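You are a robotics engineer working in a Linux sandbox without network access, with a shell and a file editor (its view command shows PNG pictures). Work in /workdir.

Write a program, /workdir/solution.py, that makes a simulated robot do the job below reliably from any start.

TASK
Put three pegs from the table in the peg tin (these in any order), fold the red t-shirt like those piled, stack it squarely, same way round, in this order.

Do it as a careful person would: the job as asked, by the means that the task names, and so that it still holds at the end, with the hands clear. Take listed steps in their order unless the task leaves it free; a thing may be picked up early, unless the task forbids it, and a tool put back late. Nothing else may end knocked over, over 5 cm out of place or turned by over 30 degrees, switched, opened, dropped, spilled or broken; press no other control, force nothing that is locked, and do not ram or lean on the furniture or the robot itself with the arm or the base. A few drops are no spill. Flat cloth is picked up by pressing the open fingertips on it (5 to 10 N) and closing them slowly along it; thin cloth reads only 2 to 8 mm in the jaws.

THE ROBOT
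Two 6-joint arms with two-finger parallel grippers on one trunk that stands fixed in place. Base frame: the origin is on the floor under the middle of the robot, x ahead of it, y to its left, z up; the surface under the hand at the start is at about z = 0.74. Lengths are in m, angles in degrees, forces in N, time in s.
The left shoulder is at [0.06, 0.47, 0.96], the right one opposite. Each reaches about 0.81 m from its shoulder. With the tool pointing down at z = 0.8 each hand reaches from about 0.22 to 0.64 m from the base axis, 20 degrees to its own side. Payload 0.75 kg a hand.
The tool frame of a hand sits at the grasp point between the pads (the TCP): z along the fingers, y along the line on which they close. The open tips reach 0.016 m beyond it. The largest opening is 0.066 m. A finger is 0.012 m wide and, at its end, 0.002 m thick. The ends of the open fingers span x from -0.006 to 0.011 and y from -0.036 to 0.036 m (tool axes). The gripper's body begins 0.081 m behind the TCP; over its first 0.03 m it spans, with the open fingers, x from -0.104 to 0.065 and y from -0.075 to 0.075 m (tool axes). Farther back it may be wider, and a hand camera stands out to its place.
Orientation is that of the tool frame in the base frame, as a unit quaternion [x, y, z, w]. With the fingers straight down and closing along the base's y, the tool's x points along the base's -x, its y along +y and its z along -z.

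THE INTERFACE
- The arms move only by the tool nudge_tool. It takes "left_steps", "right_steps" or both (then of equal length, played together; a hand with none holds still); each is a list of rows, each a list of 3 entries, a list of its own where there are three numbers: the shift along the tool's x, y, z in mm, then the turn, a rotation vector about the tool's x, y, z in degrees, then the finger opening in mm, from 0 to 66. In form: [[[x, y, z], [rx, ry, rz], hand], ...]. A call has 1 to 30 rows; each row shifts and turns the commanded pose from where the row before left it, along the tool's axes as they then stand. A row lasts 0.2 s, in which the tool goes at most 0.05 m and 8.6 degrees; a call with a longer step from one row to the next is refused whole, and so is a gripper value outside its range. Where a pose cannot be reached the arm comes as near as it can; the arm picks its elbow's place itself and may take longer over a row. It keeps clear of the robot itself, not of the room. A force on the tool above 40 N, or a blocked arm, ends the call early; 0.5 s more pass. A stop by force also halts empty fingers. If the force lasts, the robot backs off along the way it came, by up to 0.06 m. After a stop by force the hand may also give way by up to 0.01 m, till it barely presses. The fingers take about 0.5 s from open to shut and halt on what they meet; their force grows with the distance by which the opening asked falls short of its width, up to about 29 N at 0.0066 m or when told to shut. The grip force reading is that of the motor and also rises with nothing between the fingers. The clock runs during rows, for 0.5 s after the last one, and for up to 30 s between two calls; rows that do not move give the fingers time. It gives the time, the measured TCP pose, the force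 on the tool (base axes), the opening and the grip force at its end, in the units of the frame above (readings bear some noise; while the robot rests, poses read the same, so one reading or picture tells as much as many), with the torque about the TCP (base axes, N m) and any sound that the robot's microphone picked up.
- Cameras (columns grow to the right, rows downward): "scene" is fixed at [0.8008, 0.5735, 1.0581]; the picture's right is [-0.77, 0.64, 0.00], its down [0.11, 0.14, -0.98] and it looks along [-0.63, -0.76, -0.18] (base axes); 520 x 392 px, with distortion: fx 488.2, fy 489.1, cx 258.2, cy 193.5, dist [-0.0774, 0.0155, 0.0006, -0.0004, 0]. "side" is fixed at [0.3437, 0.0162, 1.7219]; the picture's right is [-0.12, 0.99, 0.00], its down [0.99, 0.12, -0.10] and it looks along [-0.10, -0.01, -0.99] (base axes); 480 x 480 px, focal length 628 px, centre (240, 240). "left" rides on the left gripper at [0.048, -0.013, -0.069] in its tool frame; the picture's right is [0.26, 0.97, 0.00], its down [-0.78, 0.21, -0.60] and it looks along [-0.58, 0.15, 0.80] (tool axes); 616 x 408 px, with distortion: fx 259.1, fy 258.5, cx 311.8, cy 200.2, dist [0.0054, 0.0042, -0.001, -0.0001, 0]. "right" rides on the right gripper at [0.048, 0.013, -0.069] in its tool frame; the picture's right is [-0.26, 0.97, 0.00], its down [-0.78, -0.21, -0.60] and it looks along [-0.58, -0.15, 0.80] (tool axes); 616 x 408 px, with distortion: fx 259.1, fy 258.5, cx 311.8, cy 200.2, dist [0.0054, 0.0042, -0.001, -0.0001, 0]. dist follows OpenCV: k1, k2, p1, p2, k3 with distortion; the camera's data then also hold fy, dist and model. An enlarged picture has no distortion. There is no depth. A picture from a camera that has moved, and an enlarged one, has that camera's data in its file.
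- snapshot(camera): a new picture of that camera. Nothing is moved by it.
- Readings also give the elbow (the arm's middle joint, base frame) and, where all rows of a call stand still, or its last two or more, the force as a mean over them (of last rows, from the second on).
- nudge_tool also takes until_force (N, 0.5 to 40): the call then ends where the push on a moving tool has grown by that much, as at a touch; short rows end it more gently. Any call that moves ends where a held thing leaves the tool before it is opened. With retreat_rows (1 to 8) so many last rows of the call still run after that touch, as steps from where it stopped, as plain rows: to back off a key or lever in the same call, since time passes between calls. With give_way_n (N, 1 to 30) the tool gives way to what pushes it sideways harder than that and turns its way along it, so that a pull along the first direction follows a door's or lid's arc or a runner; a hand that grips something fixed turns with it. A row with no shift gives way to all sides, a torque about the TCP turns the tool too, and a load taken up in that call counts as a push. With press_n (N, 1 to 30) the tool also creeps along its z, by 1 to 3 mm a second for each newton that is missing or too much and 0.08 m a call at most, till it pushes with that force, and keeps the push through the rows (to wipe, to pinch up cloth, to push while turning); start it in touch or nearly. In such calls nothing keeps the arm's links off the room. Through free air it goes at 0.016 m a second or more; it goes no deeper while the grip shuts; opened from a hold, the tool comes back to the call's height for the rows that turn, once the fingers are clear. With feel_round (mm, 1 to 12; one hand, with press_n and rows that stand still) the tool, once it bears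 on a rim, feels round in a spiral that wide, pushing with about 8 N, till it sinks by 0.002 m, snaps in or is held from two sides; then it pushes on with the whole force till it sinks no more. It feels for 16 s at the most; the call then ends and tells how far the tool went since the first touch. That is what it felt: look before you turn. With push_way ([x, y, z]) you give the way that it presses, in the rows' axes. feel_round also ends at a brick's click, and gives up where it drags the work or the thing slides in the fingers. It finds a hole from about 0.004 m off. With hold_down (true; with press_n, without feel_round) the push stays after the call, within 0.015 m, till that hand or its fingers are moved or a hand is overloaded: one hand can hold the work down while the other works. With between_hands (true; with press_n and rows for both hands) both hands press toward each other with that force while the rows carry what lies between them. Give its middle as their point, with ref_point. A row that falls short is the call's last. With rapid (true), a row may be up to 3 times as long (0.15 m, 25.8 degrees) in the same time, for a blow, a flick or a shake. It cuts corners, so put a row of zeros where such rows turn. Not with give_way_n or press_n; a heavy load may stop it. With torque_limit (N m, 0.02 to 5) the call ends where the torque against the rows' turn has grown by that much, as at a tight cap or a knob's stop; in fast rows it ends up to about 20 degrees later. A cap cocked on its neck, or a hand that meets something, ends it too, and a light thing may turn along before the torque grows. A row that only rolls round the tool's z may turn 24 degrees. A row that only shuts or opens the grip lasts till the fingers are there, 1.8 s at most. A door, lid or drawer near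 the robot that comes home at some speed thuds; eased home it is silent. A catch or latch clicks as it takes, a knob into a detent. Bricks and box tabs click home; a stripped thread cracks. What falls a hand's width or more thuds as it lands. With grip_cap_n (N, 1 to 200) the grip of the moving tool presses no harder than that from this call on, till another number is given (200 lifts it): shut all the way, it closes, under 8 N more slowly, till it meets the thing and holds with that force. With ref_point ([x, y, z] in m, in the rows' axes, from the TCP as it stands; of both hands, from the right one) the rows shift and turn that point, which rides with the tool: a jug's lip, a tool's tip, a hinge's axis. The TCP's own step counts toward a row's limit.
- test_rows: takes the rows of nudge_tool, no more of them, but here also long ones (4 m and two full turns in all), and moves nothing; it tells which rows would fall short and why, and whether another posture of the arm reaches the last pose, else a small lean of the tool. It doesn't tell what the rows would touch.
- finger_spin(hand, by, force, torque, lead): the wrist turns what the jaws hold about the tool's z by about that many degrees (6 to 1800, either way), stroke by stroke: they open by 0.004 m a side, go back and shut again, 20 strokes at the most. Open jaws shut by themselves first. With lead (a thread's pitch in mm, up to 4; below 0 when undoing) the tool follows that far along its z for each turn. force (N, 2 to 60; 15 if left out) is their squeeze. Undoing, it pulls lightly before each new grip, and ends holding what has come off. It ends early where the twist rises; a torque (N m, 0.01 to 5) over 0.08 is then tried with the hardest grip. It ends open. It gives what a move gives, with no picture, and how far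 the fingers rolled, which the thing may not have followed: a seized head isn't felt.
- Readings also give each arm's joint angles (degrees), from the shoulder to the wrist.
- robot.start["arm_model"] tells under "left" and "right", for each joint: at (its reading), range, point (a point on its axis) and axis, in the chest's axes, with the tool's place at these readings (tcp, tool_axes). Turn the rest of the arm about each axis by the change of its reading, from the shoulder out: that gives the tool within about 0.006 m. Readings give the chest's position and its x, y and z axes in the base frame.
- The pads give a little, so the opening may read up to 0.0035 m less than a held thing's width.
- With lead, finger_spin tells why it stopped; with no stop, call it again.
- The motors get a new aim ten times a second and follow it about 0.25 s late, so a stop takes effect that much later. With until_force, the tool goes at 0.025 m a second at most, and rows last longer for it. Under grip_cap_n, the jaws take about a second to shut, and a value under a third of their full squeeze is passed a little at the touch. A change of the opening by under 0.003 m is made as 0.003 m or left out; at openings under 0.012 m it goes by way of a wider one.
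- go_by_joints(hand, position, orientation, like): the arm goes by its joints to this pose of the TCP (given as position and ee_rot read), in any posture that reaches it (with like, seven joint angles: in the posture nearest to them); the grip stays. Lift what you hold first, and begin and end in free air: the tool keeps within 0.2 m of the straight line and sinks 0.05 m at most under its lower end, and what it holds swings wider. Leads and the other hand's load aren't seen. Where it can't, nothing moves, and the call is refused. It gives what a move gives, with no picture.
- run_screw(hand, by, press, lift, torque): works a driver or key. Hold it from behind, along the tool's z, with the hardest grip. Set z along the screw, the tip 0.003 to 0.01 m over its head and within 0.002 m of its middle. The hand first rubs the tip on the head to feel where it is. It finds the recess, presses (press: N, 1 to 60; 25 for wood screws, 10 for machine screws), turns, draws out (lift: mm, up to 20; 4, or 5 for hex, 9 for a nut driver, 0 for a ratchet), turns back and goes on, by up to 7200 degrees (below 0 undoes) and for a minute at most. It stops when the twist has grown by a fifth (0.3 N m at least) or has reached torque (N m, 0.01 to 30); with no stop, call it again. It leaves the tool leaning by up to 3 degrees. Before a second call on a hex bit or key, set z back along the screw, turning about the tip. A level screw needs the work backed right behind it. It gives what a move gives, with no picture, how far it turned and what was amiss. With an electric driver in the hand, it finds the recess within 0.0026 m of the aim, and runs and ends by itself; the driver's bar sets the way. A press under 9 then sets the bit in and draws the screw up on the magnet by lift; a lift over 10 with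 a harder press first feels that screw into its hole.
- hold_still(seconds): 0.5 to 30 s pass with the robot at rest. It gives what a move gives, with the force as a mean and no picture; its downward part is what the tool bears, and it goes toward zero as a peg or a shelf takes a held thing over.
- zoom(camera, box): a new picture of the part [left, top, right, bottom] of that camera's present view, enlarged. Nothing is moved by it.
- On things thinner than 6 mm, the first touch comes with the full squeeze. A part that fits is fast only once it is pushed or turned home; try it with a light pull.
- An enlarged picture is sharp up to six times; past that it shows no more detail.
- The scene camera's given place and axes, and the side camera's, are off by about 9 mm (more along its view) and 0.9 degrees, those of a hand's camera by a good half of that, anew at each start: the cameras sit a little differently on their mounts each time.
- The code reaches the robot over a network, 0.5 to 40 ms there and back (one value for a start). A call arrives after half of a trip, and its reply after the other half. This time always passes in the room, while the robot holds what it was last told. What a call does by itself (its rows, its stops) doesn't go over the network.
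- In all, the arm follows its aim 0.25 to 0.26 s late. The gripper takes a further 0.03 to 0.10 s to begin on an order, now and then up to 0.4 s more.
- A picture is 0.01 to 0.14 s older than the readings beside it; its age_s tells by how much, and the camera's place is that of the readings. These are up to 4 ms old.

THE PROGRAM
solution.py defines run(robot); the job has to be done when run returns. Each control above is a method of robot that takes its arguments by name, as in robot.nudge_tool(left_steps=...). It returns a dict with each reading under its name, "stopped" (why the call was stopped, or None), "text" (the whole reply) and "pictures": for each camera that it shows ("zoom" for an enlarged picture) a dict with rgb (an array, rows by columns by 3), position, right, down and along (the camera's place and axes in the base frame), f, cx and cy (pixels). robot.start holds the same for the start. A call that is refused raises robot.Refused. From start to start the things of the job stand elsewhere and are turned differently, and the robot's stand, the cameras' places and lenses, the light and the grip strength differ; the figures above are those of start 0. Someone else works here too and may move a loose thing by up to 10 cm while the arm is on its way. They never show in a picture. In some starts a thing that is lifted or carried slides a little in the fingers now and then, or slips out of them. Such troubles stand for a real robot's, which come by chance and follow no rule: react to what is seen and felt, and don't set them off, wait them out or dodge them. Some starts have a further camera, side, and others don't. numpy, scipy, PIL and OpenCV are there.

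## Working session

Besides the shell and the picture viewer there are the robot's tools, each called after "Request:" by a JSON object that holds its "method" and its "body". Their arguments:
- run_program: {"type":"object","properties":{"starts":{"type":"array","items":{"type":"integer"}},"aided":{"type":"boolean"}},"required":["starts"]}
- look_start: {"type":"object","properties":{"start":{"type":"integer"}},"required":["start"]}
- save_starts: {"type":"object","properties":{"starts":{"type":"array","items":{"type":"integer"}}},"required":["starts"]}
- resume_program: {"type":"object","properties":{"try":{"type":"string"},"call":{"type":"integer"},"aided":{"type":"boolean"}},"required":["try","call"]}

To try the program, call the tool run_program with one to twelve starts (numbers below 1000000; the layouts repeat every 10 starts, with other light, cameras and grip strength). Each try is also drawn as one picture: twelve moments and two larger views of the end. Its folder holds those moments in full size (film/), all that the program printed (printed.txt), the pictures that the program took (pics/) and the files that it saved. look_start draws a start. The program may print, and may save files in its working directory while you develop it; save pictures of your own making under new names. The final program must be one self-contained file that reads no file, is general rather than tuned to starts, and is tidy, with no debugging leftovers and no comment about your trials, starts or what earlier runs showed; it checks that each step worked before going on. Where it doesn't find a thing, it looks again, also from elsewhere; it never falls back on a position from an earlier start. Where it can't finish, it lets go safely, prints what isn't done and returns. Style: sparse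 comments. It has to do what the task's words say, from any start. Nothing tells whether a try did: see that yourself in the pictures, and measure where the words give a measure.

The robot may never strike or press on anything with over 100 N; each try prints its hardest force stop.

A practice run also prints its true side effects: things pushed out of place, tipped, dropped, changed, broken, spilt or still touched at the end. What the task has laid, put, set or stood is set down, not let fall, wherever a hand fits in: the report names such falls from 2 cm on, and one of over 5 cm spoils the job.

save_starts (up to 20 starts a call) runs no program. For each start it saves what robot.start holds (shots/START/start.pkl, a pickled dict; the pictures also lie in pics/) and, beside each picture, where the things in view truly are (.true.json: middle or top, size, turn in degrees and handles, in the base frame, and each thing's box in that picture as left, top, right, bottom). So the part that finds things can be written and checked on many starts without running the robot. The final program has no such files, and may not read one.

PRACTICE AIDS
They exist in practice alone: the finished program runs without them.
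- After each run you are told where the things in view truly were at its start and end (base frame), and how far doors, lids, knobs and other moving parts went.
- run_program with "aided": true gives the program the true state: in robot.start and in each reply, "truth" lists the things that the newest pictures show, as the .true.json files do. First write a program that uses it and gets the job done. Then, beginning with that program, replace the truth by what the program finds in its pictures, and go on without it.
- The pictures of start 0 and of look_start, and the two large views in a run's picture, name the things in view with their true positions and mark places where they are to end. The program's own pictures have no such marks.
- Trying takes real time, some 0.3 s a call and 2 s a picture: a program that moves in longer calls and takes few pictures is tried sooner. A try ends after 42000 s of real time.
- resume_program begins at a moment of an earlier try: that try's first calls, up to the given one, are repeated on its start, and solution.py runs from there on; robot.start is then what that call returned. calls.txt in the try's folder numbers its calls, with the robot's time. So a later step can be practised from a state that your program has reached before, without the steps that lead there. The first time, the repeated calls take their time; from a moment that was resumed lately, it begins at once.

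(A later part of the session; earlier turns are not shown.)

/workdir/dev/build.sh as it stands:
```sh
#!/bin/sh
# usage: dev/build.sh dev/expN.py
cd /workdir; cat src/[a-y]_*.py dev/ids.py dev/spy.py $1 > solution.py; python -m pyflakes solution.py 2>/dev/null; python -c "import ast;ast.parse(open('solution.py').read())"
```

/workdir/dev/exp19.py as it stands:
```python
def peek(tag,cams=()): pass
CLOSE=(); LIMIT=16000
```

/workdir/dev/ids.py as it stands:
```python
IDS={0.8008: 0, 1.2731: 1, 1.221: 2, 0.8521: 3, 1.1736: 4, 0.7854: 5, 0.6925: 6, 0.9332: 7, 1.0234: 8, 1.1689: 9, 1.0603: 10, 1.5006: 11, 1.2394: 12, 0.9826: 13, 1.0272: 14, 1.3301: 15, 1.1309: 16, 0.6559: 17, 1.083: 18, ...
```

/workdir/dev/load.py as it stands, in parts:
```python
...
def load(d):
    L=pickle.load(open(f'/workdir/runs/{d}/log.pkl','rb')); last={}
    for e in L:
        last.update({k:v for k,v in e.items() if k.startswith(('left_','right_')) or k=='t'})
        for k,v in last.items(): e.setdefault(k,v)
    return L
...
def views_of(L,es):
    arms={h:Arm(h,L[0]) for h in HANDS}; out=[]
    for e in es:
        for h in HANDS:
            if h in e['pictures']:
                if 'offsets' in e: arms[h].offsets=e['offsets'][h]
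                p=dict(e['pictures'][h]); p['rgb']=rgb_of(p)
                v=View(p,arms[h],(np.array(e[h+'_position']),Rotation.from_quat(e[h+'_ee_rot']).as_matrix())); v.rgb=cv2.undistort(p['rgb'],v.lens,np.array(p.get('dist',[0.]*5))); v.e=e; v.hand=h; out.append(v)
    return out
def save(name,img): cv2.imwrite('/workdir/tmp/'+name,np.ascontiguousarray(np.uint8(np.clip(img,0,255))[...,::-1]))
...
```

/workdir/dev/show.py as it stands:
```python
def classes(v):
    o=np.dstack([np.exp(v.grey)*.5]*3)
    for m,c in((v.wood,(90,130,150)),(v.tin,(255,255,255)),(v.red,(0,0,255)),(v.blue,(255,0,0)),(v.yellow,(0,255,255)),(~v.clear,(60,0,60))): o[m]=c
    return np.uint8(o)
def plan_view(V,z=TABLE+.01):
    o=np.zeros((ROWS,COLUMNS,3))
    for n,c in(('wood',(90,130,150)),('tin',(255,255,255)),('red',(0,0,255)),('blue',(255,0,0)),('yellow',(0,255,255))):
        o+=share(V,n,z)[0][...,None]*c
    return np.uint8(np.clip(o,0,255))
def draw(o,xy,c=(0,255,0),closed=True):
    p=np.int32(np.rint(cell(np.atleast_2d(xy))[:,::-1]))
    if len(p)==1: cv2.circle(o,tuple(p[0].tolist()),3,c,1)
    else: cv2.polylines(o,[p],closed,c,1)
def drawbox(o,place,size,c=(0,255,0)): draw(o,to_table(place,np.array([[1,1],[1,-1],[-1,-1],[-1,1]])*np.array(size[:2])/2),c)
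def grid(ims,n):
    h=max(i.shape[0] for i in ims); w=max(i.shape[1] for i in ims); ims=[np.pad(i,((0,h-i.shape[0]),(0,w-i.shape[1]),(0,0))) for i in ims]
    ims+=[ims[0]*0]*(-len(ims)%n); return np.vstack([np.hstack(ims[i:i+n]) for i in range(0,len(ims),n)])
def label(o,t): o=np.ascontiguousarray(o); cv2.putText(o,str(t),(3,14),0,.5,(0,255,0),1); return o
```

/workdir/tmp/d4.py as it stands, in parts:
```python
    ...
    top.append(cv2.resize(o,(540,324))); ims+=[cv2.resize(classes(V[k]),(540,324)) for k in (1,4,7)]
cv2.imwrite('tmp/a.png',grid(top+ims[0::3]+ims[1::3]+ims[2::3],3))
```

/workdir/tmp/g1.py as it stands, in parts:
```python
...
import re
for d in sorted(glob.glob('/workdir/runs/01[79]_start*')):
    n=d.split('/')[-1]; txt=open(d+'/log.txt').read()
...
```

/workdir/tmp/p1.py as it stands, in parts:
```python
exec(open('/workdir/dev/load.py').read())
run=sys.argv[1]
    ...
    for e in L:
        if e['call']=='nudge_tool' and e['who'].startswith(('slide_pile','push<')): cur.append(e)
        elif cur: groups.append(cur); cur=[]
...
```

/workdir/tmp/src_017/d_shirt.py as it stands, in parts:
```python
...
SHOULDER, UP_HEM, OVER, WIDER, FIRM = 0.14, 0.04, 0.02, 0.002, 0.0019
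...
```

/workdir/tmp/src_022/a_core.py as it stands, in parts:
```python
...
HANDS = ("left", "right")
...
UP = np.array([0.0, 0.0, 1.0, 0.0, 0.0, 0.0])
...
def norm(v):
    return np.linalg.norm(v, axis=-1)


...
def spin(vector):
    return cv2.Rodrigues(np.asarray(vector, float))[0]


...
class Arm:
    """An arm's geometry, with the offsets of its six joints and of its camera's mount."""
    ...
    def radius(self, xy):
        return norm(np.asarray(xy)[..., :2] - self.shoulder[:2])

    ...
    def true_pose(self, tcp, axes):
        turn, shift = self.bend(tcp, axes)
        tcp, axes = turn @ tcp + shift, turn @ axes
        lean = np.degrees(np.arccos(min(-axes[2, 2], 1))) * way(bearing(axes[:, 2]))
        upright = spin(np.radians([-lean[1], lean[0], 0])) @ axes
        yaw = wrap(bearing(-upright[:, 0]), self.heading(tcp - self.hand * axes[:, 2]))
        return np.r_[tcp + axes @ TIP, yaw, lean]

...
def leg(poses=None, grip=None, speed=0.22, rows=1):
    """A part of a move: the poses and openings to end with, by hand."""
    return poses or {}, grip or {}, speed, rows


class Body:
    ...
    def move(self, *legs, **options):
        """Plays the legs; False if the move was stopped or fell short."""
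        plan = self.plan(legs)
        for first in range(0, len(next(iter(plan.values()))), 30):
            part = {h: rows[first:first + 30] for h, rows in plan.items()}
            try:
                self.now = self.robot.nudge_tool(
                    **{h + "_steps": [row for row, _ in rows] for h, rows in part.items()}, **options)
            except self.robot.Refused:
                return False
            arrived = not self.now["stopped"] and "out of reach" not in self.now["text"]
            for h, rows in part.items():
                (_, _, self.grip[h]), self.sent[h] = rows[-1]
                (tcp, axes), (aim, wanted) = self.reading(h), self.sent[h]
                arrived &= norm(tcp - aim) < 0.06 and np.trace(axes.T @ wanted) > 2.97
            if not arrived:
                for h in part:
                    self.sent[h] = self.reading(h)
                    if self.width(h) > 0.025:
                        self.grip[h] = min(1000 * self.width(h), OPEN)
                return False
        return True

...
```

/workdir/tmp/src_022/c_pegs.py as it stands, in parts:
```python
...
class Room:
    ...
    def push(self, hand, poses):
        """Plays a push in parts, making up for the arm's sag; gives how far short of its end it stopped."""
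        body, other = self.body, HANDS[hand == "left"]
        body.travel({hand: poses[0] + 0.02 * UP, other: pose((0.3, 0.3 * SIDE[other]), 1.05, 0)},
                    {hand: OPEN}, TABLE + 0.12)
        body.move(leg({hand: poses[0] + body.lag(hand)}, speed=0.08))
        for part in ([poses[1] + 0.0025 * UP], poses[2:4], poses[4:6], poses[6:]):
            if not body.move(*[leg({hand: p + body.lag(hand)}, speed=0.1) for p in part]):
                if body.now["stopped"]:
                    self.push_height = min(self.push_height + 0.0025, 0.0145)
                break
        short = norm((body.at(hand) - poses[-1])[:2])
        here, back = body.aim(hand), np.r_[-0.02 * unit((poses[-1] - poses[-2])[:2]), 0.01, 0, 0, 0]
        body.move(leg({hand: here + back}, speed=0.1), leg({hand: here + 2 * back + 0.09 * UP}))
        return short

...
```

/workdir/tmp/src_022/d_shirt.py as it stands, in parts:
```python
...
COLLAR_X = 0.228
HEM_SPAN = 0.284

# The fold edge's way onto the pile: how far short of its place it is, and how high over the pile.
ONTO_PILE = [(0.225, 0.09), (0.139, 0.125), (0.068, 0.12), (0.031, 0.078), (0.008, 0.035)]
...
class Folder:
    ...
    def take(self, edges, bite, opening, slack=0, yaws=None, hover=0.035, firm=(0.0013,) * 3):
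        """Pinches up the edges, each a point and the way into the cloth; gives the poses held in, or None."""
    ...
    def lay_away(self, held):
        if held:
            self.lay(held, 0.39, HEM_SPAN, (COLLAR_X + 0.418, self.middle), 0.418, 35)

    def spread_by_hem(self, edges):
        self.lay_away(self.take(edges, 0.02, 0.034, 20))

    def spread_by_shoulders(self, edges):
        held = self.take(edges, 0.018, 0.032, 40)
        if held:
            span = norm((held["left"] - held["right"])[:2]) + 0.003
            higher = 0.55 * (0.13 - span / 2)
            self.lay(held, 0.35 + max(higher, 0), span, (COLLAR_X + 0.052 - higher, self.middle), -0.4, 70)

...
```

```bash
cd /workdir && cat > tmp/p2.py <<'EOF'
exec(open('/workdir/dev/load.py').read())
import glob,os
rows=[]
for d in sorted(glob.glob('runs/02[12]_start*'))+sorted(glob.glob('runs/01[79]_start*')):
    if not os.path.exists(d+'/log.pkl'): continue
    try: L=load(os.path.basename(d))
    except Exception as x: continue
    arms={h:Arm(h,L[0]) for h in HANDS}
    # replay the commands
    sent={h:(np.array(L[0][h+'_position']),Rotation.from_quat(L[0][h+'_ee_rot']).as_matrix()) for h in HANDS}
    for e in L[1:]:
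        if e['call']!='nudge_tool': continue
        for h in HANDS:
            st=e['kw'].get(h+'_steps')
            if not st: continue
            path=[sent[h]]
            for sh,tu,w in st:
                p,R=path[-1]; path.append((p+R@np.array(sh)/1000,R@spin(np.radians(tu))))
            sent[h]=path[-1]
            rd=(np.array(e[h+'_position']),Rotation.from_quat(e[h+'_ee_rot']).as_matrix())
            bad=e['stopped'] or 'out of reach' in e['text']
            if bad: sent[h]=rd
            if e['who'].startswith(('slide_pile','push<')) and not bad and 'offsets' in e:
                a=arms[h]; a.offsets=e['offsets'][h]
                P=a.true_pose(*rd); G=a.true_pose(*path[-1]); P0=a.true_pose(*path[0])
                if P[2]<.77 and abs(P0[2]-G[2])<.012 and norm((P0-G)[:2])>.012:
                    w=lambda q:a.radius(q[0]-a.hand*q[1][:,2])
                    k=max(len(path)-4,0)
                    dr=w(path[-1])-w(path[k]); ds=norm(path[-1][0][:2]-path[k][0][:2])
                    rows.append((dr/ds,(P[2]-G[2])*1e3,(P[2]-.74)*1e3,(w(path[-1])-w(path[0]))*1e3,w(path[-1]),(G[2]-P0[2])*1e3))
R=np.array(rows); print(len(R))
import matplotlib; matplotlib.use('Agg'); import matplotlib.pyplot as plt
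f,ax=plt.subplots(1,2,figsize=(14,6)); m=R[:,2]>5.2
s=ax[0].scatter(R[m,0],R[m,1],c=R[m,4],s=14); plt.colorbar(s); ax[0].grid(); ax[0].set_xlabel('dr/ds')
s=ax[1].scatter(R[m,3],R[m,1],c=R[m,5],s=14); plt.colorbar(s); ax[1].grid(); ax[1].set_xlabel('dr mm')
plt.savefig('tmp/a.png')
EOF
timeout 500 python tmp/p2.py
```

```text
452Traceback (most recent call last):
  File "/workdir/tmp/p2.py", line 32, in <module>
    import matplotlib; matplotlib.use('Agg'); import matplotlib.pyplot as plt
    ^^^^^^^^^^^^^^^^^
ModuleNotFoundError: No module named 'matplotlib'
```

```bash
cd /workdir && sed -i '/^import matplotlib/,$d' tmp/p2.py && cat >> tmp/p2.py <<'EOF'
np.save('tmp/p2.npy',R)
EOF
timeout 500 python tmp/p2.py; cat > tmp/p3.py <<'EOF'
import numpy as np
R=np.load('tmp/p2.npy'); m=R[:,2]>5.2
for col,edges in ((0,[-1.3,-.8,-.6,-.4,-.2,-.1,0,.1,.2,.4,.6,.8,1.3]),(3,[-300,-80,-40,-20,-10,-4,0,4,10,20,40,80,300])):
    for a,b in zip(edges,edges[1:]):
        k=m&(R[:,col]>=a)&(R[:,col]<b); kk=(R[:,col]>=a)&(R[:,col]<b)
        if k.sum(): print(col,a,b,k.sum(),kk.sum(),np.percentile(R[k,1],[10,50,90]).round(1))
EOF
python tmp/p3.py
```

```text
452
0 -1.3 -0.8 15 46 [-10.4  -4.5   3. ]
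0 -0.8 -0.6 9 41 [-9.9 -2.4  0. ]
0 -0.6 -0.4 19 60 [-4.6 -2.3  0.8]
0 -0.4 -0.2 25 47 [-4.5 -3.1 -0.2]
0 -0.2 -0.1 12 24 [-5.1 -2.6  6.1]
0 -0.1 0 11 19 [-3.4 -1.1  5.4]
0 0 0.1 14 24 [-6.3 -0.4  7.2]
0 0.1 0.2 11 12 [-1.6  1.9  6.7]
0 0.2 0.4 29 34 [0.3 3.2 5.8]
0 0.4 0.6 25 47 [1.6 3.1 4.4]
0 0.6 0.8 35 58 [0.2 2.5 4.4]
0 0.8 1.3 25 40 [-1.8  1.5  4.7]
3 -80 -40 28 70 [-10.   -2.4   1.6]
3 -40 -20 20 75 [-4.7 -3.   0.8]
3 -20 -10 14 45 [-4.8 -2.4  0.1]
3 -10 -4 19 31 [-4.3 -3.   2.4]
3 -4 0 11 20 [-3.9 -2.6  5.4]
3 0 4 13 18 [-6.3 -0.5  7.7]
3 4 10 11 14 [-2.7  1.9  4.4]
3 10 20 31 46 [0.4 3.2 6.5]
3 20 40 35 67 [0.2 2.6 5.3]
3 40 80 38 54 [-0.9  2.1  4.3]
3 80 300 10 11 [-0.5  1.3  4.8]
```

```bash
cd /workdir && python - <<'EOF'
import re
p='src/c_pegs.py'; s=open(p).read()
old=s[s.index("        for part in ([poses[1] + 0.0025 * UP], poses[2:4]"):s.index("                if body.now[\"stopped\"]:\n                    self.push_height")]
new='''        # Friction keeps the hand high while the wrist goes down or outward, and low while it comes in.
        high = [0.005]
        for outward in np.diff([body.arm[hand].radius(p[:2] - 0.2 * np.radians(p[4:])) for p in poses]):
            high.append(np.clip(0.3 * (high[-1] + outward), -0.003, 0.002))
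        for part in ([1], [2, 3], [4, 5], [6]):
            lag = body.lag(hand) + high[part[0] - 1] * UP
            if not body.move(*[leg({hand: poses[k] + lag - high[k] * UP}, speed=0.1) for k in part]):
'''
s=s.replace(old,new); open(p,'w').write(s)
p='src/d_shirt.py'; s=open(p).read()
s=s.replace("self.lay_away(self.take(edges, 0.02, 0.034, 20))","self.lay_away(self.take(edges, 0.02, 0.034, 20, firm=FIRM))")
s=s.replace("held = self.take(edges, 0.018, 0.032, 40)","held = self.take(edges, 0.018, 0.032, 40, firm=FIRM)")
s=s.replace("HEM_SPAN = 0.284\n","HEM_SPAN = 0.284\nFIRM = (0.00175, 0.00165, 0.0013)\n")
s=s.rstrip('\n')+'\n'
open(p,'w').write(s)
EOF
sed -n '/def push(self/,/return short/p' src/c_pegs.py; head -c 300 src/e_run.py | cat -A | head -8; for f in src/*.py; do tail -n 4 $f | cat -A | cut -c1-60; echo ---; done; cat dev/fake.py | head -60
```

```text
    def push(self, hand, poses):
        """Plays a push in parts, making up for the arm's sag; gives how far short of its end it stopped."""
        body, other = self.body, HANDS[hand == "left"]
        body.travel({hand: poses[0] + 0.02 * UP, other: pose((0.3, 0.3 * SIDE[other]), 1.05, 0)},
                    {hand: OPEN}, TABLE + 0.12)
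        body.move(leg({hand: poses[0] + body.lag(hand)}, speed=0.08))
        # Friction keeps the hand high while the wrist goes down or outward, and low while it comes in.
        high = [0.005]
        for outward in np.diff([body.arm[hand].radius(p[:2] - 0.2 * np.radians(p[4:])) for p in poses]):
            high.append(np.clip(0.3 * (high[-1] + outward), -0.003, 0.002))
        for part in ([1], [2, 3], [4, 5], [6]):
            lag = body.lag(hand) + high[part[0] - 1] * UP
            if not body.move(*[leg({hand: poses[k] + lag - high[k] * UP}, speed=0.1) for k in part]):
                if body.now["stopped"]:
                    self.push_height = min(self.push_height + 0.0025, 0.0145)
                break
        short = norm((body.at(hand) - poses[-1])[:2])
        here, back = body.aim(hand), np.r_[-0.02 * unit((poses[-1] - poses[-2])[:2]), 0.01, 0, 0, 0]
        body.move(leg({hand: here + back}, speed=0.1), leg({hand: here + 2 * back + 0.09 * UP}))
        return short
$
$
# ---------------------------------------------------------------- the job$
$
STEPS = ["pegs in the tin", "shirt folded", "shirt stacked"]$
$
$
def work(room, undone):$
        return [View(self.robot.snapshot(camera=h)["pictures
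                for h in hands]$
$
$
---
    pile.place[2] = wrap(pile.place[2] + 180 * (np.mean(seam
    return pile$
$
$
---
        return norm((pile.place - goal) / tolerance)$
$
    def return_pile(self):$
        return self.pile_home is None or self.slide_pile(sel
---
        self.cloth = Cloth(views, room.table, pile.z + 0.012
        points = to_thing(pile.place, self.cloth.points)$
        over = np.r_[points.max(0), -points.min(0)] - np.til
        return self.cloth.face_up and over.min() > -0.025 an
---
        if not back:$
            undone.append(f"{name} back in its place")$
    room.body.travel({h: pose((0.3, 0.2 * SIDE[h]), 1.05, 0)
    print("Not done: " + ", ".join(undone) + "." if undone e
---
# dry run of solution.py against a kinematic stub with drawn pictures (catches typos and reach problems)
import json,os,importlib.util,time
exec(open('/workdir/dev/load.py').read())
import traceback
def m_who(): return '<'.join([f.name for f in traceback.extract_stack()[::-1] if f.name not in('m_who','nudge_tool','call','move','travel','_w','run','<module>')][:3])
def tips(p,R): return p+R@TIP
class Fake:
    class Refused(Exception): pass
    def __init__(s,k,slip=()):
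        s.start=pickle.load(open(f'/workdir/shots/{k}/start.pkl','rb')); s.slip=slip; s.takes=0
        T={(t['name'],tuple(t['centre'])):t for f in sorted(glob.glob(f'/workdir/shots/{k%10}/pics/*.true.json')) for t in json.load(open(f))['things'] if 'centre' in t}
        get=lambda n:[np.r_[t['centre'][:2],t.get('yaw',0)] for t in T.values() if t['name']==n]
        s.pegs=get('peg'); s.tin=get('peg tin')[0]; s.pile=get('folded yellow t-shirt')[0]+[0,0,90]
        t=[t for t in T.values() if t['name']=='red t-shirt'][0]; oc=np.array(t['own_corners'])[:,:2]; c=np.array(t['centre'][:2])
        s.cloth=SPOTS[filled(cv2.convexHull(np.float32([oc[1],oc[0]+.35*(oc[0]-c),c+.09*unit(2*c-oc[0]-oc[1]),oc[2]]))[:,0])]; s.cz=TABLE+.004
        s.o=dict(s.start); s.arm={h:Arm(h,s.start) for h in HANDS}; s.held={}; s.g={h:66 for h in HANDS}
        s.P={h:(np.array(s.o[h+'_position']),Rotation.from_quat(s.o[h+'_ee_rot']).as_matrix()) for h in HANDS}
        s.mount={}
        for h in HANDS:
            p=s.start['pictures'][h]; t,R=s.P[h]; s.mount[h]=(R.T@(p['position']-t),R.T@np.array([p['right'],p['down'],p['along']]).T)
        rng=np.random.default_rng(k); s.wood=np.exp(blur(rng.normal(size=(ROWS,COLUMNS)),2)*.6)[...,None]*[170,158,137.]
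        s.wood[(SPOTS[...,0]<.18)|(SPOTS[...,1]>.34)]=(60,60,60)
        s.pics=dict(s.start['pictures']); s.start['pictures']=dict(s.pics,**{h:s.snapshot(h)['pictures'][h] for h in HANDS})
    def snapshot(s,camera):
        if camera not in HANDS: return {'pictures':{camera:s.pics[camera]},'text':'','stopped':None}
        t,R=s.P[camera]; p=dict(s.pics[camera]); C=t+R@s.mount[camera][0]; A=R@s.mount[camera][1]
        K=np.array([[p['f'],0,p['cx']],[0,p['fy'],p['cy']],[0,0,1]]); im=np.full((408,616,3),60,np.float32)
        def put(col,mask,z):
            H=np.array([[0,-CELL,CORNER[0]],[-CELL,0,CORNER[1]],[0,0,z]]); H[:,2]-=C
            mask=mask&(SPOTS@A[:2,2]>C@A[:,2]-z*A[2,2]+.02)
            m=cv2.warpPerspective(np.float32(mask),K@A.T@H,(616,408))[...,None]
            if np.ndim(col)==3: col=cv2.warpPerspective(np.float32(col),K@A.T@H,(616,408))
            im[:]=im*(1-m)+m*col
        box=lambda p,l,w,r=0: box_depth(to_thing(p,SPOTS),l,w,r)
        put(s.wood,np.ones((ROWS,COLUMNS),bool),TABLE); d=box(s.tin,.138,.108,.012)
        put((170,175,175),d>0,TABLE+.004)
        for z in(.008,.016): put((40,90,200),np.any([box(q,.08,.017)>0 for q in s.pegs],0),TABLE+z)
        for z in(.01,.02,.03): put((170,175,175),(d>0)&(d<.008),TABLE+z)
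        put((230,235,235),(d>0)&(d<.004),TABLE+.04)
        m=box(s.pile,.229,.189)>0; put((40,90,200),m,TABLE+.012)
        put((200,180,80),m,TABLE+.034); put((160,144,64),m&(abs(norm(SPOTS-to_table(s.pile,[.12,0]))-.05)<.002),TABLE+.04)
        m=np.zeros((ROWS,COLUMNS),bool); i=np.clip(np.rint(cell(s.cloth)).astype(int),0,[ROWS-1,COLUMNS-1]); m[i[:,0],i[:,1]]=1
        put((190,80,80),grow(grow(m,2),-2),s.cz)
        if np.ptp(s.cloth,axis=0).max()<.28 and .03<m.sum()*CELL**2 and (s.cloth[:,0].mean()>.5 or s.cz>TABLE+.04 or getattr(s,'sun',0)): put((220,200,90),norm(SPOTS-s.cloth.mean(0))<.025,s.cz+.002)
        real=s.pics[camera]['rgb']; f=largest(grow(real.mean(2)<70,-4)&(np.arange(616)<300))|largest(grow(real.mean(2)<70,-4)&(np.arange(616)>320)); f[:110]=0; im[f]=30
        p.update(rgb=np.uint8(im.clip(0,255)),position=C.tolist(),right=A[:,0].tolist(),down=A[:,1].tolist(),along=A[:,2].tolist(),dist=[0.]*5)
        return {'pictures':{camera:p},'text':'','stopped':None}
    def bad(s,h,p,R):
        a=s.arm[h]; return not a.reaches(a.true_pose(p,R),-.002) or (lambda q:q[4]>base_lean(q)+4)(a.true_pose(p,R))
    def test_rows(s,**k):
        for h in HANDS:
            p,R=s.P[h]
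            for d,r,g in k.get(h+'_steps',[]):
                p=p+R@d/1000; R=R@spin(np.radians(r))
                if s.bad(h,p,R): return {'text':'would fall short'}
        return {'text':'every row is in reach'}
    def hold_still(s,seconds): return s.o
    def nudge_tool(s,**k):
        hs=[h for h in HANDS if h+'_steps' in k]; n=len(k[hs[0]+'_steps']); assert 0<n<=30; worst=(1,); text=''; m=3 if k.get('rapid') else 1
        for i in range(n):
```

```bash
cd /workdir && cat src/b_vision.py
```

```text
# ---------------------------------------------------------------- pictures

CELL = 0.002
CORNER = np.array([0.92, 0.5])
ROWS, COLUMNS = 390, 650


def spot(cells):
    return CORNER - CELL * np.asarray(cells, float)


def cell(xy):
    return (CORNER - np.asarray(xy, float)) / CELL


SPOTS = spot(np.moveaxis(np.mgrid[:ROWS, :COLUMNS], 0, -1))


def cheapest(cost):
    return spot(np.unravel_index(cost.argmin(), cost.shape))


def disc(radius):
    return cv2.getStructuringElement(cv2.MORPH_ELLIPSE, (2 * radius + 1,) * 2)


def grow(mask, radius):
    step = cv2.dilate if radius > 0 else cv2.erode
    return step(mask.astype(np.uint8), disc(abs(radius))) > 0


def blur(image, sigma):
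    return cv2.GaussianBlur(image.astype(np.float32), (0, 0), sigma)


def sample(image, xy):
    return ndimage.map_coordinates(image, np.moveaxis(cell(xy), -1, 0), order=1, mode="nearest")


def largest(mask):
    labels, count = ndimage.label(mask)
    return labels == 1 + np.bincount(labels[mask], minlength=count + 2)[1:].argmax()


class View:
    """A hand camera's picture, sorted into colours as they stand against the table's."""

    def __init__(self, picture, arm, reading):
        self.arm, self.reading = arm, reading
        self.lens = np.array([[picture["f"], 0, picture["cx"]],
                              [0, picture.get("fy", picture["f"]), picture["cy"]], [0, 0, 1]])
        self.given = (np.array(picture["position"]), Rotation.from_matrix(
            np.array([picture["right"], picture["down"], picture["along"]]).T).as_matrix())
        self.offsets = np.zeros(6)
        self.settle()
        rgb = cv2.undistort(picture["rgb"], self.lens, np.array(picture.get("dist", [0.0] * 5)))
        self.grey = np.log(rgb.mean(2) + 6).astype(np.float32)
        red, green, blue = np.moveaxis(np.log(blur(rgb, 0.9) + 6), 2, 0)
        colour = np.dstack([red - green, green - blue, (red + green + blue) / 3])
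        seen = self.flat(colour)[cell([0.8, 0])[0].astype(int):cell([0.22, 0])[0].astype(int)]
        seen = seen[::3, ::3].reshape(-1, 3)
        seen = seen[(seen[:, 2] > 4) & (seen[:, 2] < 5.45) & (norm(seen[:, :2] - [0.07, 0.14]) < 0.15)]
        wood = np.median(seen, 0) if len(seen) > 50 else np.array([0.07, 0.14, 5.0])
        warm, yellow, light = np.moveaxis(colour - wood, 2, 0)
        dull = (abs(warm) < 0.25) & (abs(yellow + 0.08) < 0.25)
        self.clear = ~grow(grow((light < -2) | dull & (light < -0.85), -3), 7)
        self.red = (warm - yellow > 0.3) & (yellow < 0.12)
        self.blue = (warm + yellow < -0.5) & (warm < -0.12)
        self.yellow = (yellow - warm > 0.19) & (yellow > 0.15)
        self.stacked = self.red | self.yellow
        self.tin = dull & (warm + yellow < -0.085) & (warm < -0.02)
        self.wood = (abs(warm) < 0.07) & (abs(yellow) < 0.11) & (abs(light) < 0.7) & ~self.tin

    def settle(self):
        """Puts the camera where the offsets say it is."""
        turn, shift = self.arm.bend(*self.reading)
        tool, mount = turn @ self.reading[1], self.arm.offsets[6:]
        self.place = turn @ self.given[0] + shift + tool @ mount[3:] + self.offsets[3:]
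        self.axes = spin(self.offsets[:3] + tool @ mount[:3]) @ turn @ self.given[1]

    def flat(self, image, z=TABLE):
        """The image as it falls on the level plane at that height."""
        plane = np.array([[0, -CELL, CORNER[0]], [-CELL, 0, CORNER[1]], [0, 0, z]])
        plane[:, 2] -= self.place
        out = cv2.warpPerspective(image.astype(np.float32), self.lens @ self.axes.T @ plane,
                                  (COLUMNS, ROWS), flags=cv2.INTER_LINEAR | cv2.WARP_INVERSE_MAP)
        out[SPOTS @ self.axes[:2, 2] < self.place @ self.axes[:, 2] - z * self.axes[2, 2] + 0.01] = 0
        return out

    def shows(self, mask, z=TABLE):
        steep = norm(SPOTS - self.place[:2]) < 2.2 * (self.place[2] - z)
        return (self.flat(mask, z) > 0.98) & steep

    def rays(self, xy):
        return (np.c_[xy, np.full(len(xy), TABLE)] - self.place) @ self.axes

    def hits(self, rays):
        """Where the rays meet the table, and how that moves with the arm's and the view's offsets."""
        rays = rays @ self.axes.T
        rays *= (TABLE - self.place[2]) / rays[:, 2:]
        slide = np.eye(3)[:2] - rays[:, :2, None] / rays[:, 2, None, None] * [0, 0, 1]
        change = np.concatenate([np.cross(rays[:, None], slide), slide], 2)
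        points, axes = self.arm.joints(*self.reading)
        joints = np.c_[axes, np.cross(axes, self.place - points)].T
        return (self.place + rays)[:, :2], change @ np.c_[joints, np.kron(np.eye(2), self.reading[1]), np.eye(6)]

    def grain(self, sigma):
        mask = self.shows(grow(grow(self.wood, 1), -4) & self.clear).astype(np.float32)
        grey = self.flat(self.grey) * mask
        fine, coarse = (blur(grey, s) / (blur(mask, s) + 1e-4) for s in (sigma, 4 * sigma))
        return (fine - coarse) * mask, mask


def match_grain(first, second, search, size=64):
    """Patches of the table in two views: their spots in each, and how sharply they agree."""
    def product(image, patch):
        return cv2.matchTemplate(image, patch, cv2.TM_CCORR)

    shared = cv2.blur(first[1] * second[1], (size, size))
    second = [np.pad(image, search) for image in second]
    shifts = np.moveaxis(np.mgrid[-search:search + 1, -search:search + 1], 0, -1).reshape(-1, 2)
    found = []
    for row in range(0, ROWS - size, size * 2 // 3):
        for col in range(0, COLUMNS - size, size * 2 // 3):
            if shared[row + size // 2, col + size // 2] < 0.4:
                continue
            a, a_mask = (image[row:row + size, col:col + size] for image in first)
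            b, b_mask = (image[row:row + size + 2 * search, col:col + size + 2 * search] for image in second)
            score = product(b, a) / np.sqrt(np.maximum(product(b * b, a_mask) * product(b_mask, a * a), 1e-9))
            score = np.where(product(b_mask, a_mask) > 0.3 * size * size, score, 0).ravel()
            best, peak = shifts[score.argmax()], min(score.max(), 1)
            if peak < 0.55 or abs(best[0]) == search:
                continue
            weight = np.exp((score - score.max()) / (0.05 * (1.05 - peak)))
            weight /= weight.sum()
            mean = weight @ shifts
            spread = (shifts - mean).T * weight @ (shifts - mean) + 0.15 * np.eye(2)
            spread[1, 1] += 4 * search ** 2 * (abs(best[1]) == search)
            y, x = best + search
            middle = np.argwhere(a_mask * b_mask[y:y + size, x:x + size]).mean(0) + [row, col]
            found.append((spot(middle), spot(middle + mean), np.linalg.cholesky(np.linalg.inv(spread)).T / CELL))
    return [np.array(column) for column in zip(*found)]


def calibrate(arms, views):
    """Finds the arms' offsets under which the table looks alike in all views; True if it does."""
    spread = np.r_[np.tile(np.r_[np.radians([0.7, 0.4, 0.4, 2, 2, 2.5, 0.4, 0.4, 0.4]), [0.0035] * 3], 2),
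                   np.tile(np.r_[np.radians([0.12] * 3), [0.0006] * 3], len(views))]
    index = [np.r_[12 * arms.index(v.arm) + np.arange(12), 24 + 6 * k + np.arange(6)] for k, v in enumerate(views)]
    offsets = np.concatenate([thing.offsets for thing in arms + views])
    for sigma, search in ((2.2, 26), (1.6, 16), (1.1, 9), (0.8, 5)):
        grains = [view.grain(sigma) for view in views]
        pairs = [(i, j, match_grain(grains[i], grains[j], search)) for i in range(len(views)) for j in range(i)]
        pairs = [(i, j, views[i].rays(m[0]), views[j].rays(m[1]), m[2]) for i, j, m in pairs if m]
        for tolerance in (12, 8, 6, 4, 3, 2, 2, 2):
            normal, slope, misses = np.diag(spread ** -2), offsets / spread ** 2, []
            for i, j, rays_i, rays_j, sharpness in pairs:
                (a, by_a), (b, by_b) = views[i].hits(rays_i), views[j].hits(rays_j)
                miss = np.einsum("nab,nb->na", sharpness, a - b)
                change = np.zeros((len(miss), 2, len(offsets)))
                change[..., index[i]] += sharpness @ by_a
                change[..., index[j]] -= sharpness @ by_b
                change = change.reshape(-1, len(offsets))
                weighted = change.T * np.repeat(0.25 / (1 + (norm(miss) / tolerance) ** 2), 2)
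                normal += weighted @ change
                slope += weighted @ miss.ravel()
                misses.extend(norm(miss))
            offsets = offsets - np.linalg.solve(normal, slope)
            parts = np.split(offsets, np.r_[12, 24 + 6 * np.arange(len(views))])
            for thing, part in zip(arms + views, parts):
                thing.offsets = part
            for view in views:
                view.settle()
    return len(misses) > 60 and np.percentile(misses, 75) < 1.0


def share(views, colour, z):
    """For each cell at that height: which share of the views that see it show the colour; and how many do."""
    seen = [view.shows(view.clear, z) for view in views]
    count = np.sum(seen, 0)
    shown = np.sum([view.flat(getattr(view, colour), z) * s for view, s in zip(views, seen)], 0)
    return (shown / np.maximum(count, 1)).astype(np.float32), count


def lattice(length, width, step):
    u, v = (np.linspace(-side / 2, side / 2, int(round(side / step)) + 1) for side in (length, width))
    return np.stack(np.meshgrid(u, v), -1).reshape(-1, 2)


def box_depth(points, length, width, rounding=0.0):
    """How far inside a box with round corners the points lie; below 0 outside."""
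    over = abs(points) - [length / 2 - rounding, width / 2 - rounding]
    return rounding - norm(np.maximum(over, 0)) - np.minimum(over.max(-1), 0)


def refine(evidence, points, weights, place, reach=0.006):
    """The place near this one where the weighted points gather most evidence, and how much."""
    scale = np.array([reach, reach, np.degrees(reach / norm(points).max())])
    best = minimize(lambda d: -weights @ sample(evidence, to_table(place + d * scale, points)), np.zeros(3),
                    method="Nelder-Mead",
                    options={"initial_simplex": np.r_[np.zeros((1, 3)), np.eye(3)], "xatol": 0.05, "fatol": 1})
    return place + best.x * scale, -best.fun


def search(evidence, points, weights, angles, allowed, shrink=2):
    """The same, among all the allowed cells and the angles."""
    small = blur(evidence, shrink / 2)[::shrink, ::shrink]
    half = int(norm(points).max() / CELL / shrink) + 2
    best = -np.inf, None
    for angle in angles:
        kernel = np.zeros((2 * half + 1,) * 2, np.float32)
        at = np.rint(half - to_table([0, 0, angle], points) / CELL / shrink).astype(int)
        np.add.at(kernel, tuple(at.T), weights)
        score = cv2.filter2D(small, -1, kernel, borderType=cv2.BORDER_CONSTANT)
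        score[~allowed[::shrink, ::shrink]] = -1e9
        if score.max() > best[0]:
            best = score.max(), np.r_[spot(shrink * np.array(np.unravel_index(score.argmax(), score.shape))), angle]
    return refine(blur(evidence, 0.8), points, weights, best[1], CELL * shrink)


def contrast(inside, outside):
    return inside / inside.sum() - outside / outside.sum()


# ---------------------------------------------------------------- things

PEG = np.array([0.08, 0.018, 0.016])
TIN = np.array([0.138, 0.108, 0.04])
TIN_FLOOR = TABLE + 0.004


def filled(xy):
    return cv2.fillPoly(np.zeros((ROWS, COLUMNS), np.uint8), [np.int32(np.rint(cell(xy)[:, ::-1]))], 1) > 0


def distance_to(mask):
    return cv2.distanceTransform(np.uint8(~mask), cv2.DIST_L2, 5) * CELL


def find_table(views):
    wood = largest(grow(share(views, "wood", TABLE)[0] > 0.55, -5))
    table = np.ones_like(wood)
    for axis in (0, 1):
        lines = np.ma.array(SPOTS[..., axis], mask=~wood)
        low, high = np.ma.median(lines.min(axis)), np.ma.median(lines.max(axis))
        table &= (SPOTS[..., axis] > low - 0.014) & (SPOTS[..., axis] < high + 0.014)
    return table


def find_pegs(views, tin, area, near=None):
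    """The places of the pegs that lie in the area, outside the tin."""
    blue, _ = share(views, "blue", TABLE + 0.7 * PEG[2])
    evidence = np.maximum(2 * blue - 1, 0) * area * (box_depth(to_thing(tin, SPOTS), *TIN[:2]) < 0)
    wood = np.maximum(share(views, "wood", TABLE)[0], blue)
    allowed = area if near is None else area & (norm(SPOTS - near[:2]) < 0.025)
    points = lattice(0.11, 0.046, 0.002)
    depth = box_depth(points, *PEG[:2])
    weights = contrast(depth > 0, depth < -0.003)
    pegs = []
    while allowed.any() and len(pegs) < (6 if near is None else 1):
        place, score = search(evidence, points, weights, range(0, 180, 12), allowed)
        if score < 0.42:
            break
        if near is not None or sample(wood, to_table(place, points[depth < -0.008])).mean() > 0.55:
            pegs.append(place)
        evidence[box_depth(to_thing(place, SPOTS), *PEG[:2]) > -0.004] = 0
    return pegs


def find_tin(views, area):
    """The tin's place by its colour, then by the bright line of its rim; None if it isn't seen."""
    z = TABLE + TIN[2]
    tin, count = share(views, "tin", z)
    wood, _ = share(views, "wood", z)
    points = lattice(0.19, 0.16, 0.004)
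    depth = box_depth(points, *TIN[:2], 0.012)
    place, score = search(tin - wood, points, contrast(depth > 0, depth < 0), range(0, 180, 10), area, 3)
    if score < 0.6:
        return None
    seen = [view.shows(view.clear, z) for view in views]
    greys = [view.flat(view.grey, z) for view in views]
    ridge = sum(np.clip(blur(g, 0.7) - blur(g, 2.5), -0.12, 0.12) * grow(s, -3) for g, s in zip(greys, seen))
    points = lattice(0.15, 0.12, 0.001)
    points = points[abs(box_depth(points, *TIN[:2], 0.012) - 0.001) < 0.0006]
    place, _ = search(ridge / np.maximum(count, 1), points, np.ones(len(points)) / len(points),
                      place[2] + np.arange(-12, 13, 2), norm(SPOTS - place[:2]) < 0.025, 1)
    return place


def tin_stays(before, now, tin):
    """Compares two views from one place: False if bare table shows where the tin was."""
    z = TABLE + TIN[2]
    was = grow(before.shows(before.tin & before.clear, z), -2) & (box_depth(to_thing(tin, SPOTS), *TIN[:2]) > -0.04)
    return (was & now.shows(now.wood & now.clear, z)).sum() < 0.06 * was.sum()


def bounds(mask):
    """The place (with the angle along its length), length and width of the least box round the mask."""
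    middle, size, angle = cv2.minAreaRect(np.float32(SPOTS[mask]))
    return np.r_[middle, angle + 90 * (size[1] > size[0])], max(size) + CELL, min(size) + CELL


class Pile:
    """The pile of folded shirts: its place, its size, the height of its top and the colour of that."""

    def __init__(self, mask, z):
        self.place, self.length, self.width = bounds(mask)
        self.z, self.colour = z, "yellow"

    @property
    def mask(self):
        return box_depth(to_thing(self.place, SPOTS), self.length, self.width) > 0

    def follow(self, views):
        """Finds the pile again near its last place; False if it isn't seen there."""
        part, _ = share(views, self.colour, self.z - 0.008 * (self.colour == "yellow"))
        points = lattice(self.length + 0.04, self.width + 0.04, 0.004)
        depth = box_depth(points, self.length, self.width)
        place, score = search(blur(part > 0.7, 1.5), points, contrast((depth > 0) & (depth < 0.02), depth < 0),
                              self.place[2] + np.arange(-32, 33, 4), norm(SPOTS - self.place[:2]) < 0.25)
        found = score > 0.4 and abs(place[2] - self.place[2]) < 45
        if found:
            self.place = place
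        return found


def outline(views, colour, area, z, level=0.7):
    return largest(grow(grow((share(views, colour, z)[0] > level) & area, -2), 2))


def agreed_height(views, colour, area, heights):
    """The height at which the views agree best on the outline of the coloured thing."""
    def doubt(z):
        part, _ = share(views, colour, z)
        return (part * (1 - part))[area].sum()
    return min(heights, key=doubt)


def find_pile(views, area):
    """The top shirt of the pile, with the angle toward its collar; None if it isn't seen."""
    rough = outline(views, "yellow", area, TABLE + 0.03)
    if rough.sum() * CELL ** 2 < 0.025:
        return None
    around = grow(rough, 20)
    z = agreed_height(views, "yellow", around, TABLE + np.arange(0.01, 0.08, 0.004))
    top = outline(views, "yellow", around, z)
    pile = Pile(top, z + 0.008)
    if top.sum() * CELL ** 2 < 0.85 * pile.length * pile.width or not pile.follow(views):
        return None
    along, across = np.moveaxis(to_thing(pile.place, SPOTS), -1, 0)
    seams = []
    for view in views:
        grey = view.flat(view.grey, pile.z)
        seen = grow(view.shows(view.clear & view.yellow, pile.z), -4) & (abs(across) < 0.3 * pile.width)
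        lines = (blur(grey, 0.7) - blur(grey, 2)) ** 2
        ends = [lines[seen & (end * along > 0.25 * pile.length)] for end in (1, -1)]
        if min(map(len, ends)) > 300:
            seams.append(np.log(ends[0].mean() / ends[1].mean()))
    if not seams:
        return None
    pile.place[2] = wrap(pile.place[2] + 180 * (np.mean(seams) < 0))
    return pile
```

```bash
cd /workdir && python - <<'EOF'
p='src/d_shirt.py'; s=open(p).read().rstrip('\n')+'\n\n\n'; open(p,'w').write(s)
p='src/e_run.py'; s=open(p).read().lstrip('\n'); open(p,'w').write(s)
p='src/c_pegs.py'; s=open(p).read().rstrip('\n')+'\n\n\n'; open(p,'w').write(s)
EOF
ls runs/021_start55 runs/021_start55/pics | head -30; sed -n 1,12p runs/021_start55/calls.txt | cut -c1-400; cat runs/021_start55/printed.txt; bash dev/build.sh dev/exp19.py; (timeout 400 python dev/fake.py 48 | tail -8) & (timeout 400 python dev/fake.py 44 | tail -8) & wait; nproc
```

```text
runs/021_start55:
calls.txt
film
film.png
log.pkl
log.txt
pics
printed.txt
solution.py

runs/021_start55/pics:
000_left.json
000_left.png
000_right.json
000_right.png
000_scene.json
000_scene.png
000_side.json
000_side.png
002_left.json
002_left.png
003_right.json
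003_right.png
005_left.json
005_left.png
006_right.json
006_right.png
008_left.json
008_left.png
009_right.json
1 0.9 s nudge_tool
2 0.9 s snapshot
3 1.0 s snapshot
4 2.3 s nudge_tool
5 2.3 s snapshot
6 2.4 s snapshot
7 4.7 s nudge_tool
8 4.7 s snapshot
9 4.8 s snapshot
10 6.9 s nudge_tool
11 6.9 s snapshot
12 6.9 s snapshot
Done.
Done.
48 sim 344.3 real 57 cloth [-0.113 -0.093] [0.113 0.093] pegs in 3
Done.
44 sim 377.5 real 60 cloth [-0.113 -0.093] [0.113 0.093] pegs in 3
2
```

```bash
cd /workdir && awk 'length>116{print FILENAME": "FNR}' src/*.py; cat src/[a-y]_*.py > tmp/clean.py; python -m pyflakes tmp/clean.py; python -m pycodestyle --max-line-length=116 tmp/clean.py 2>&1 | head; rm -rf tmp/src_023; cp -r src tmp/src_023; bash dev/build.sh dev/exp19.py
```

```text
python3.13: No module named pycodestyle
python3.13: No module named pyflakes
```

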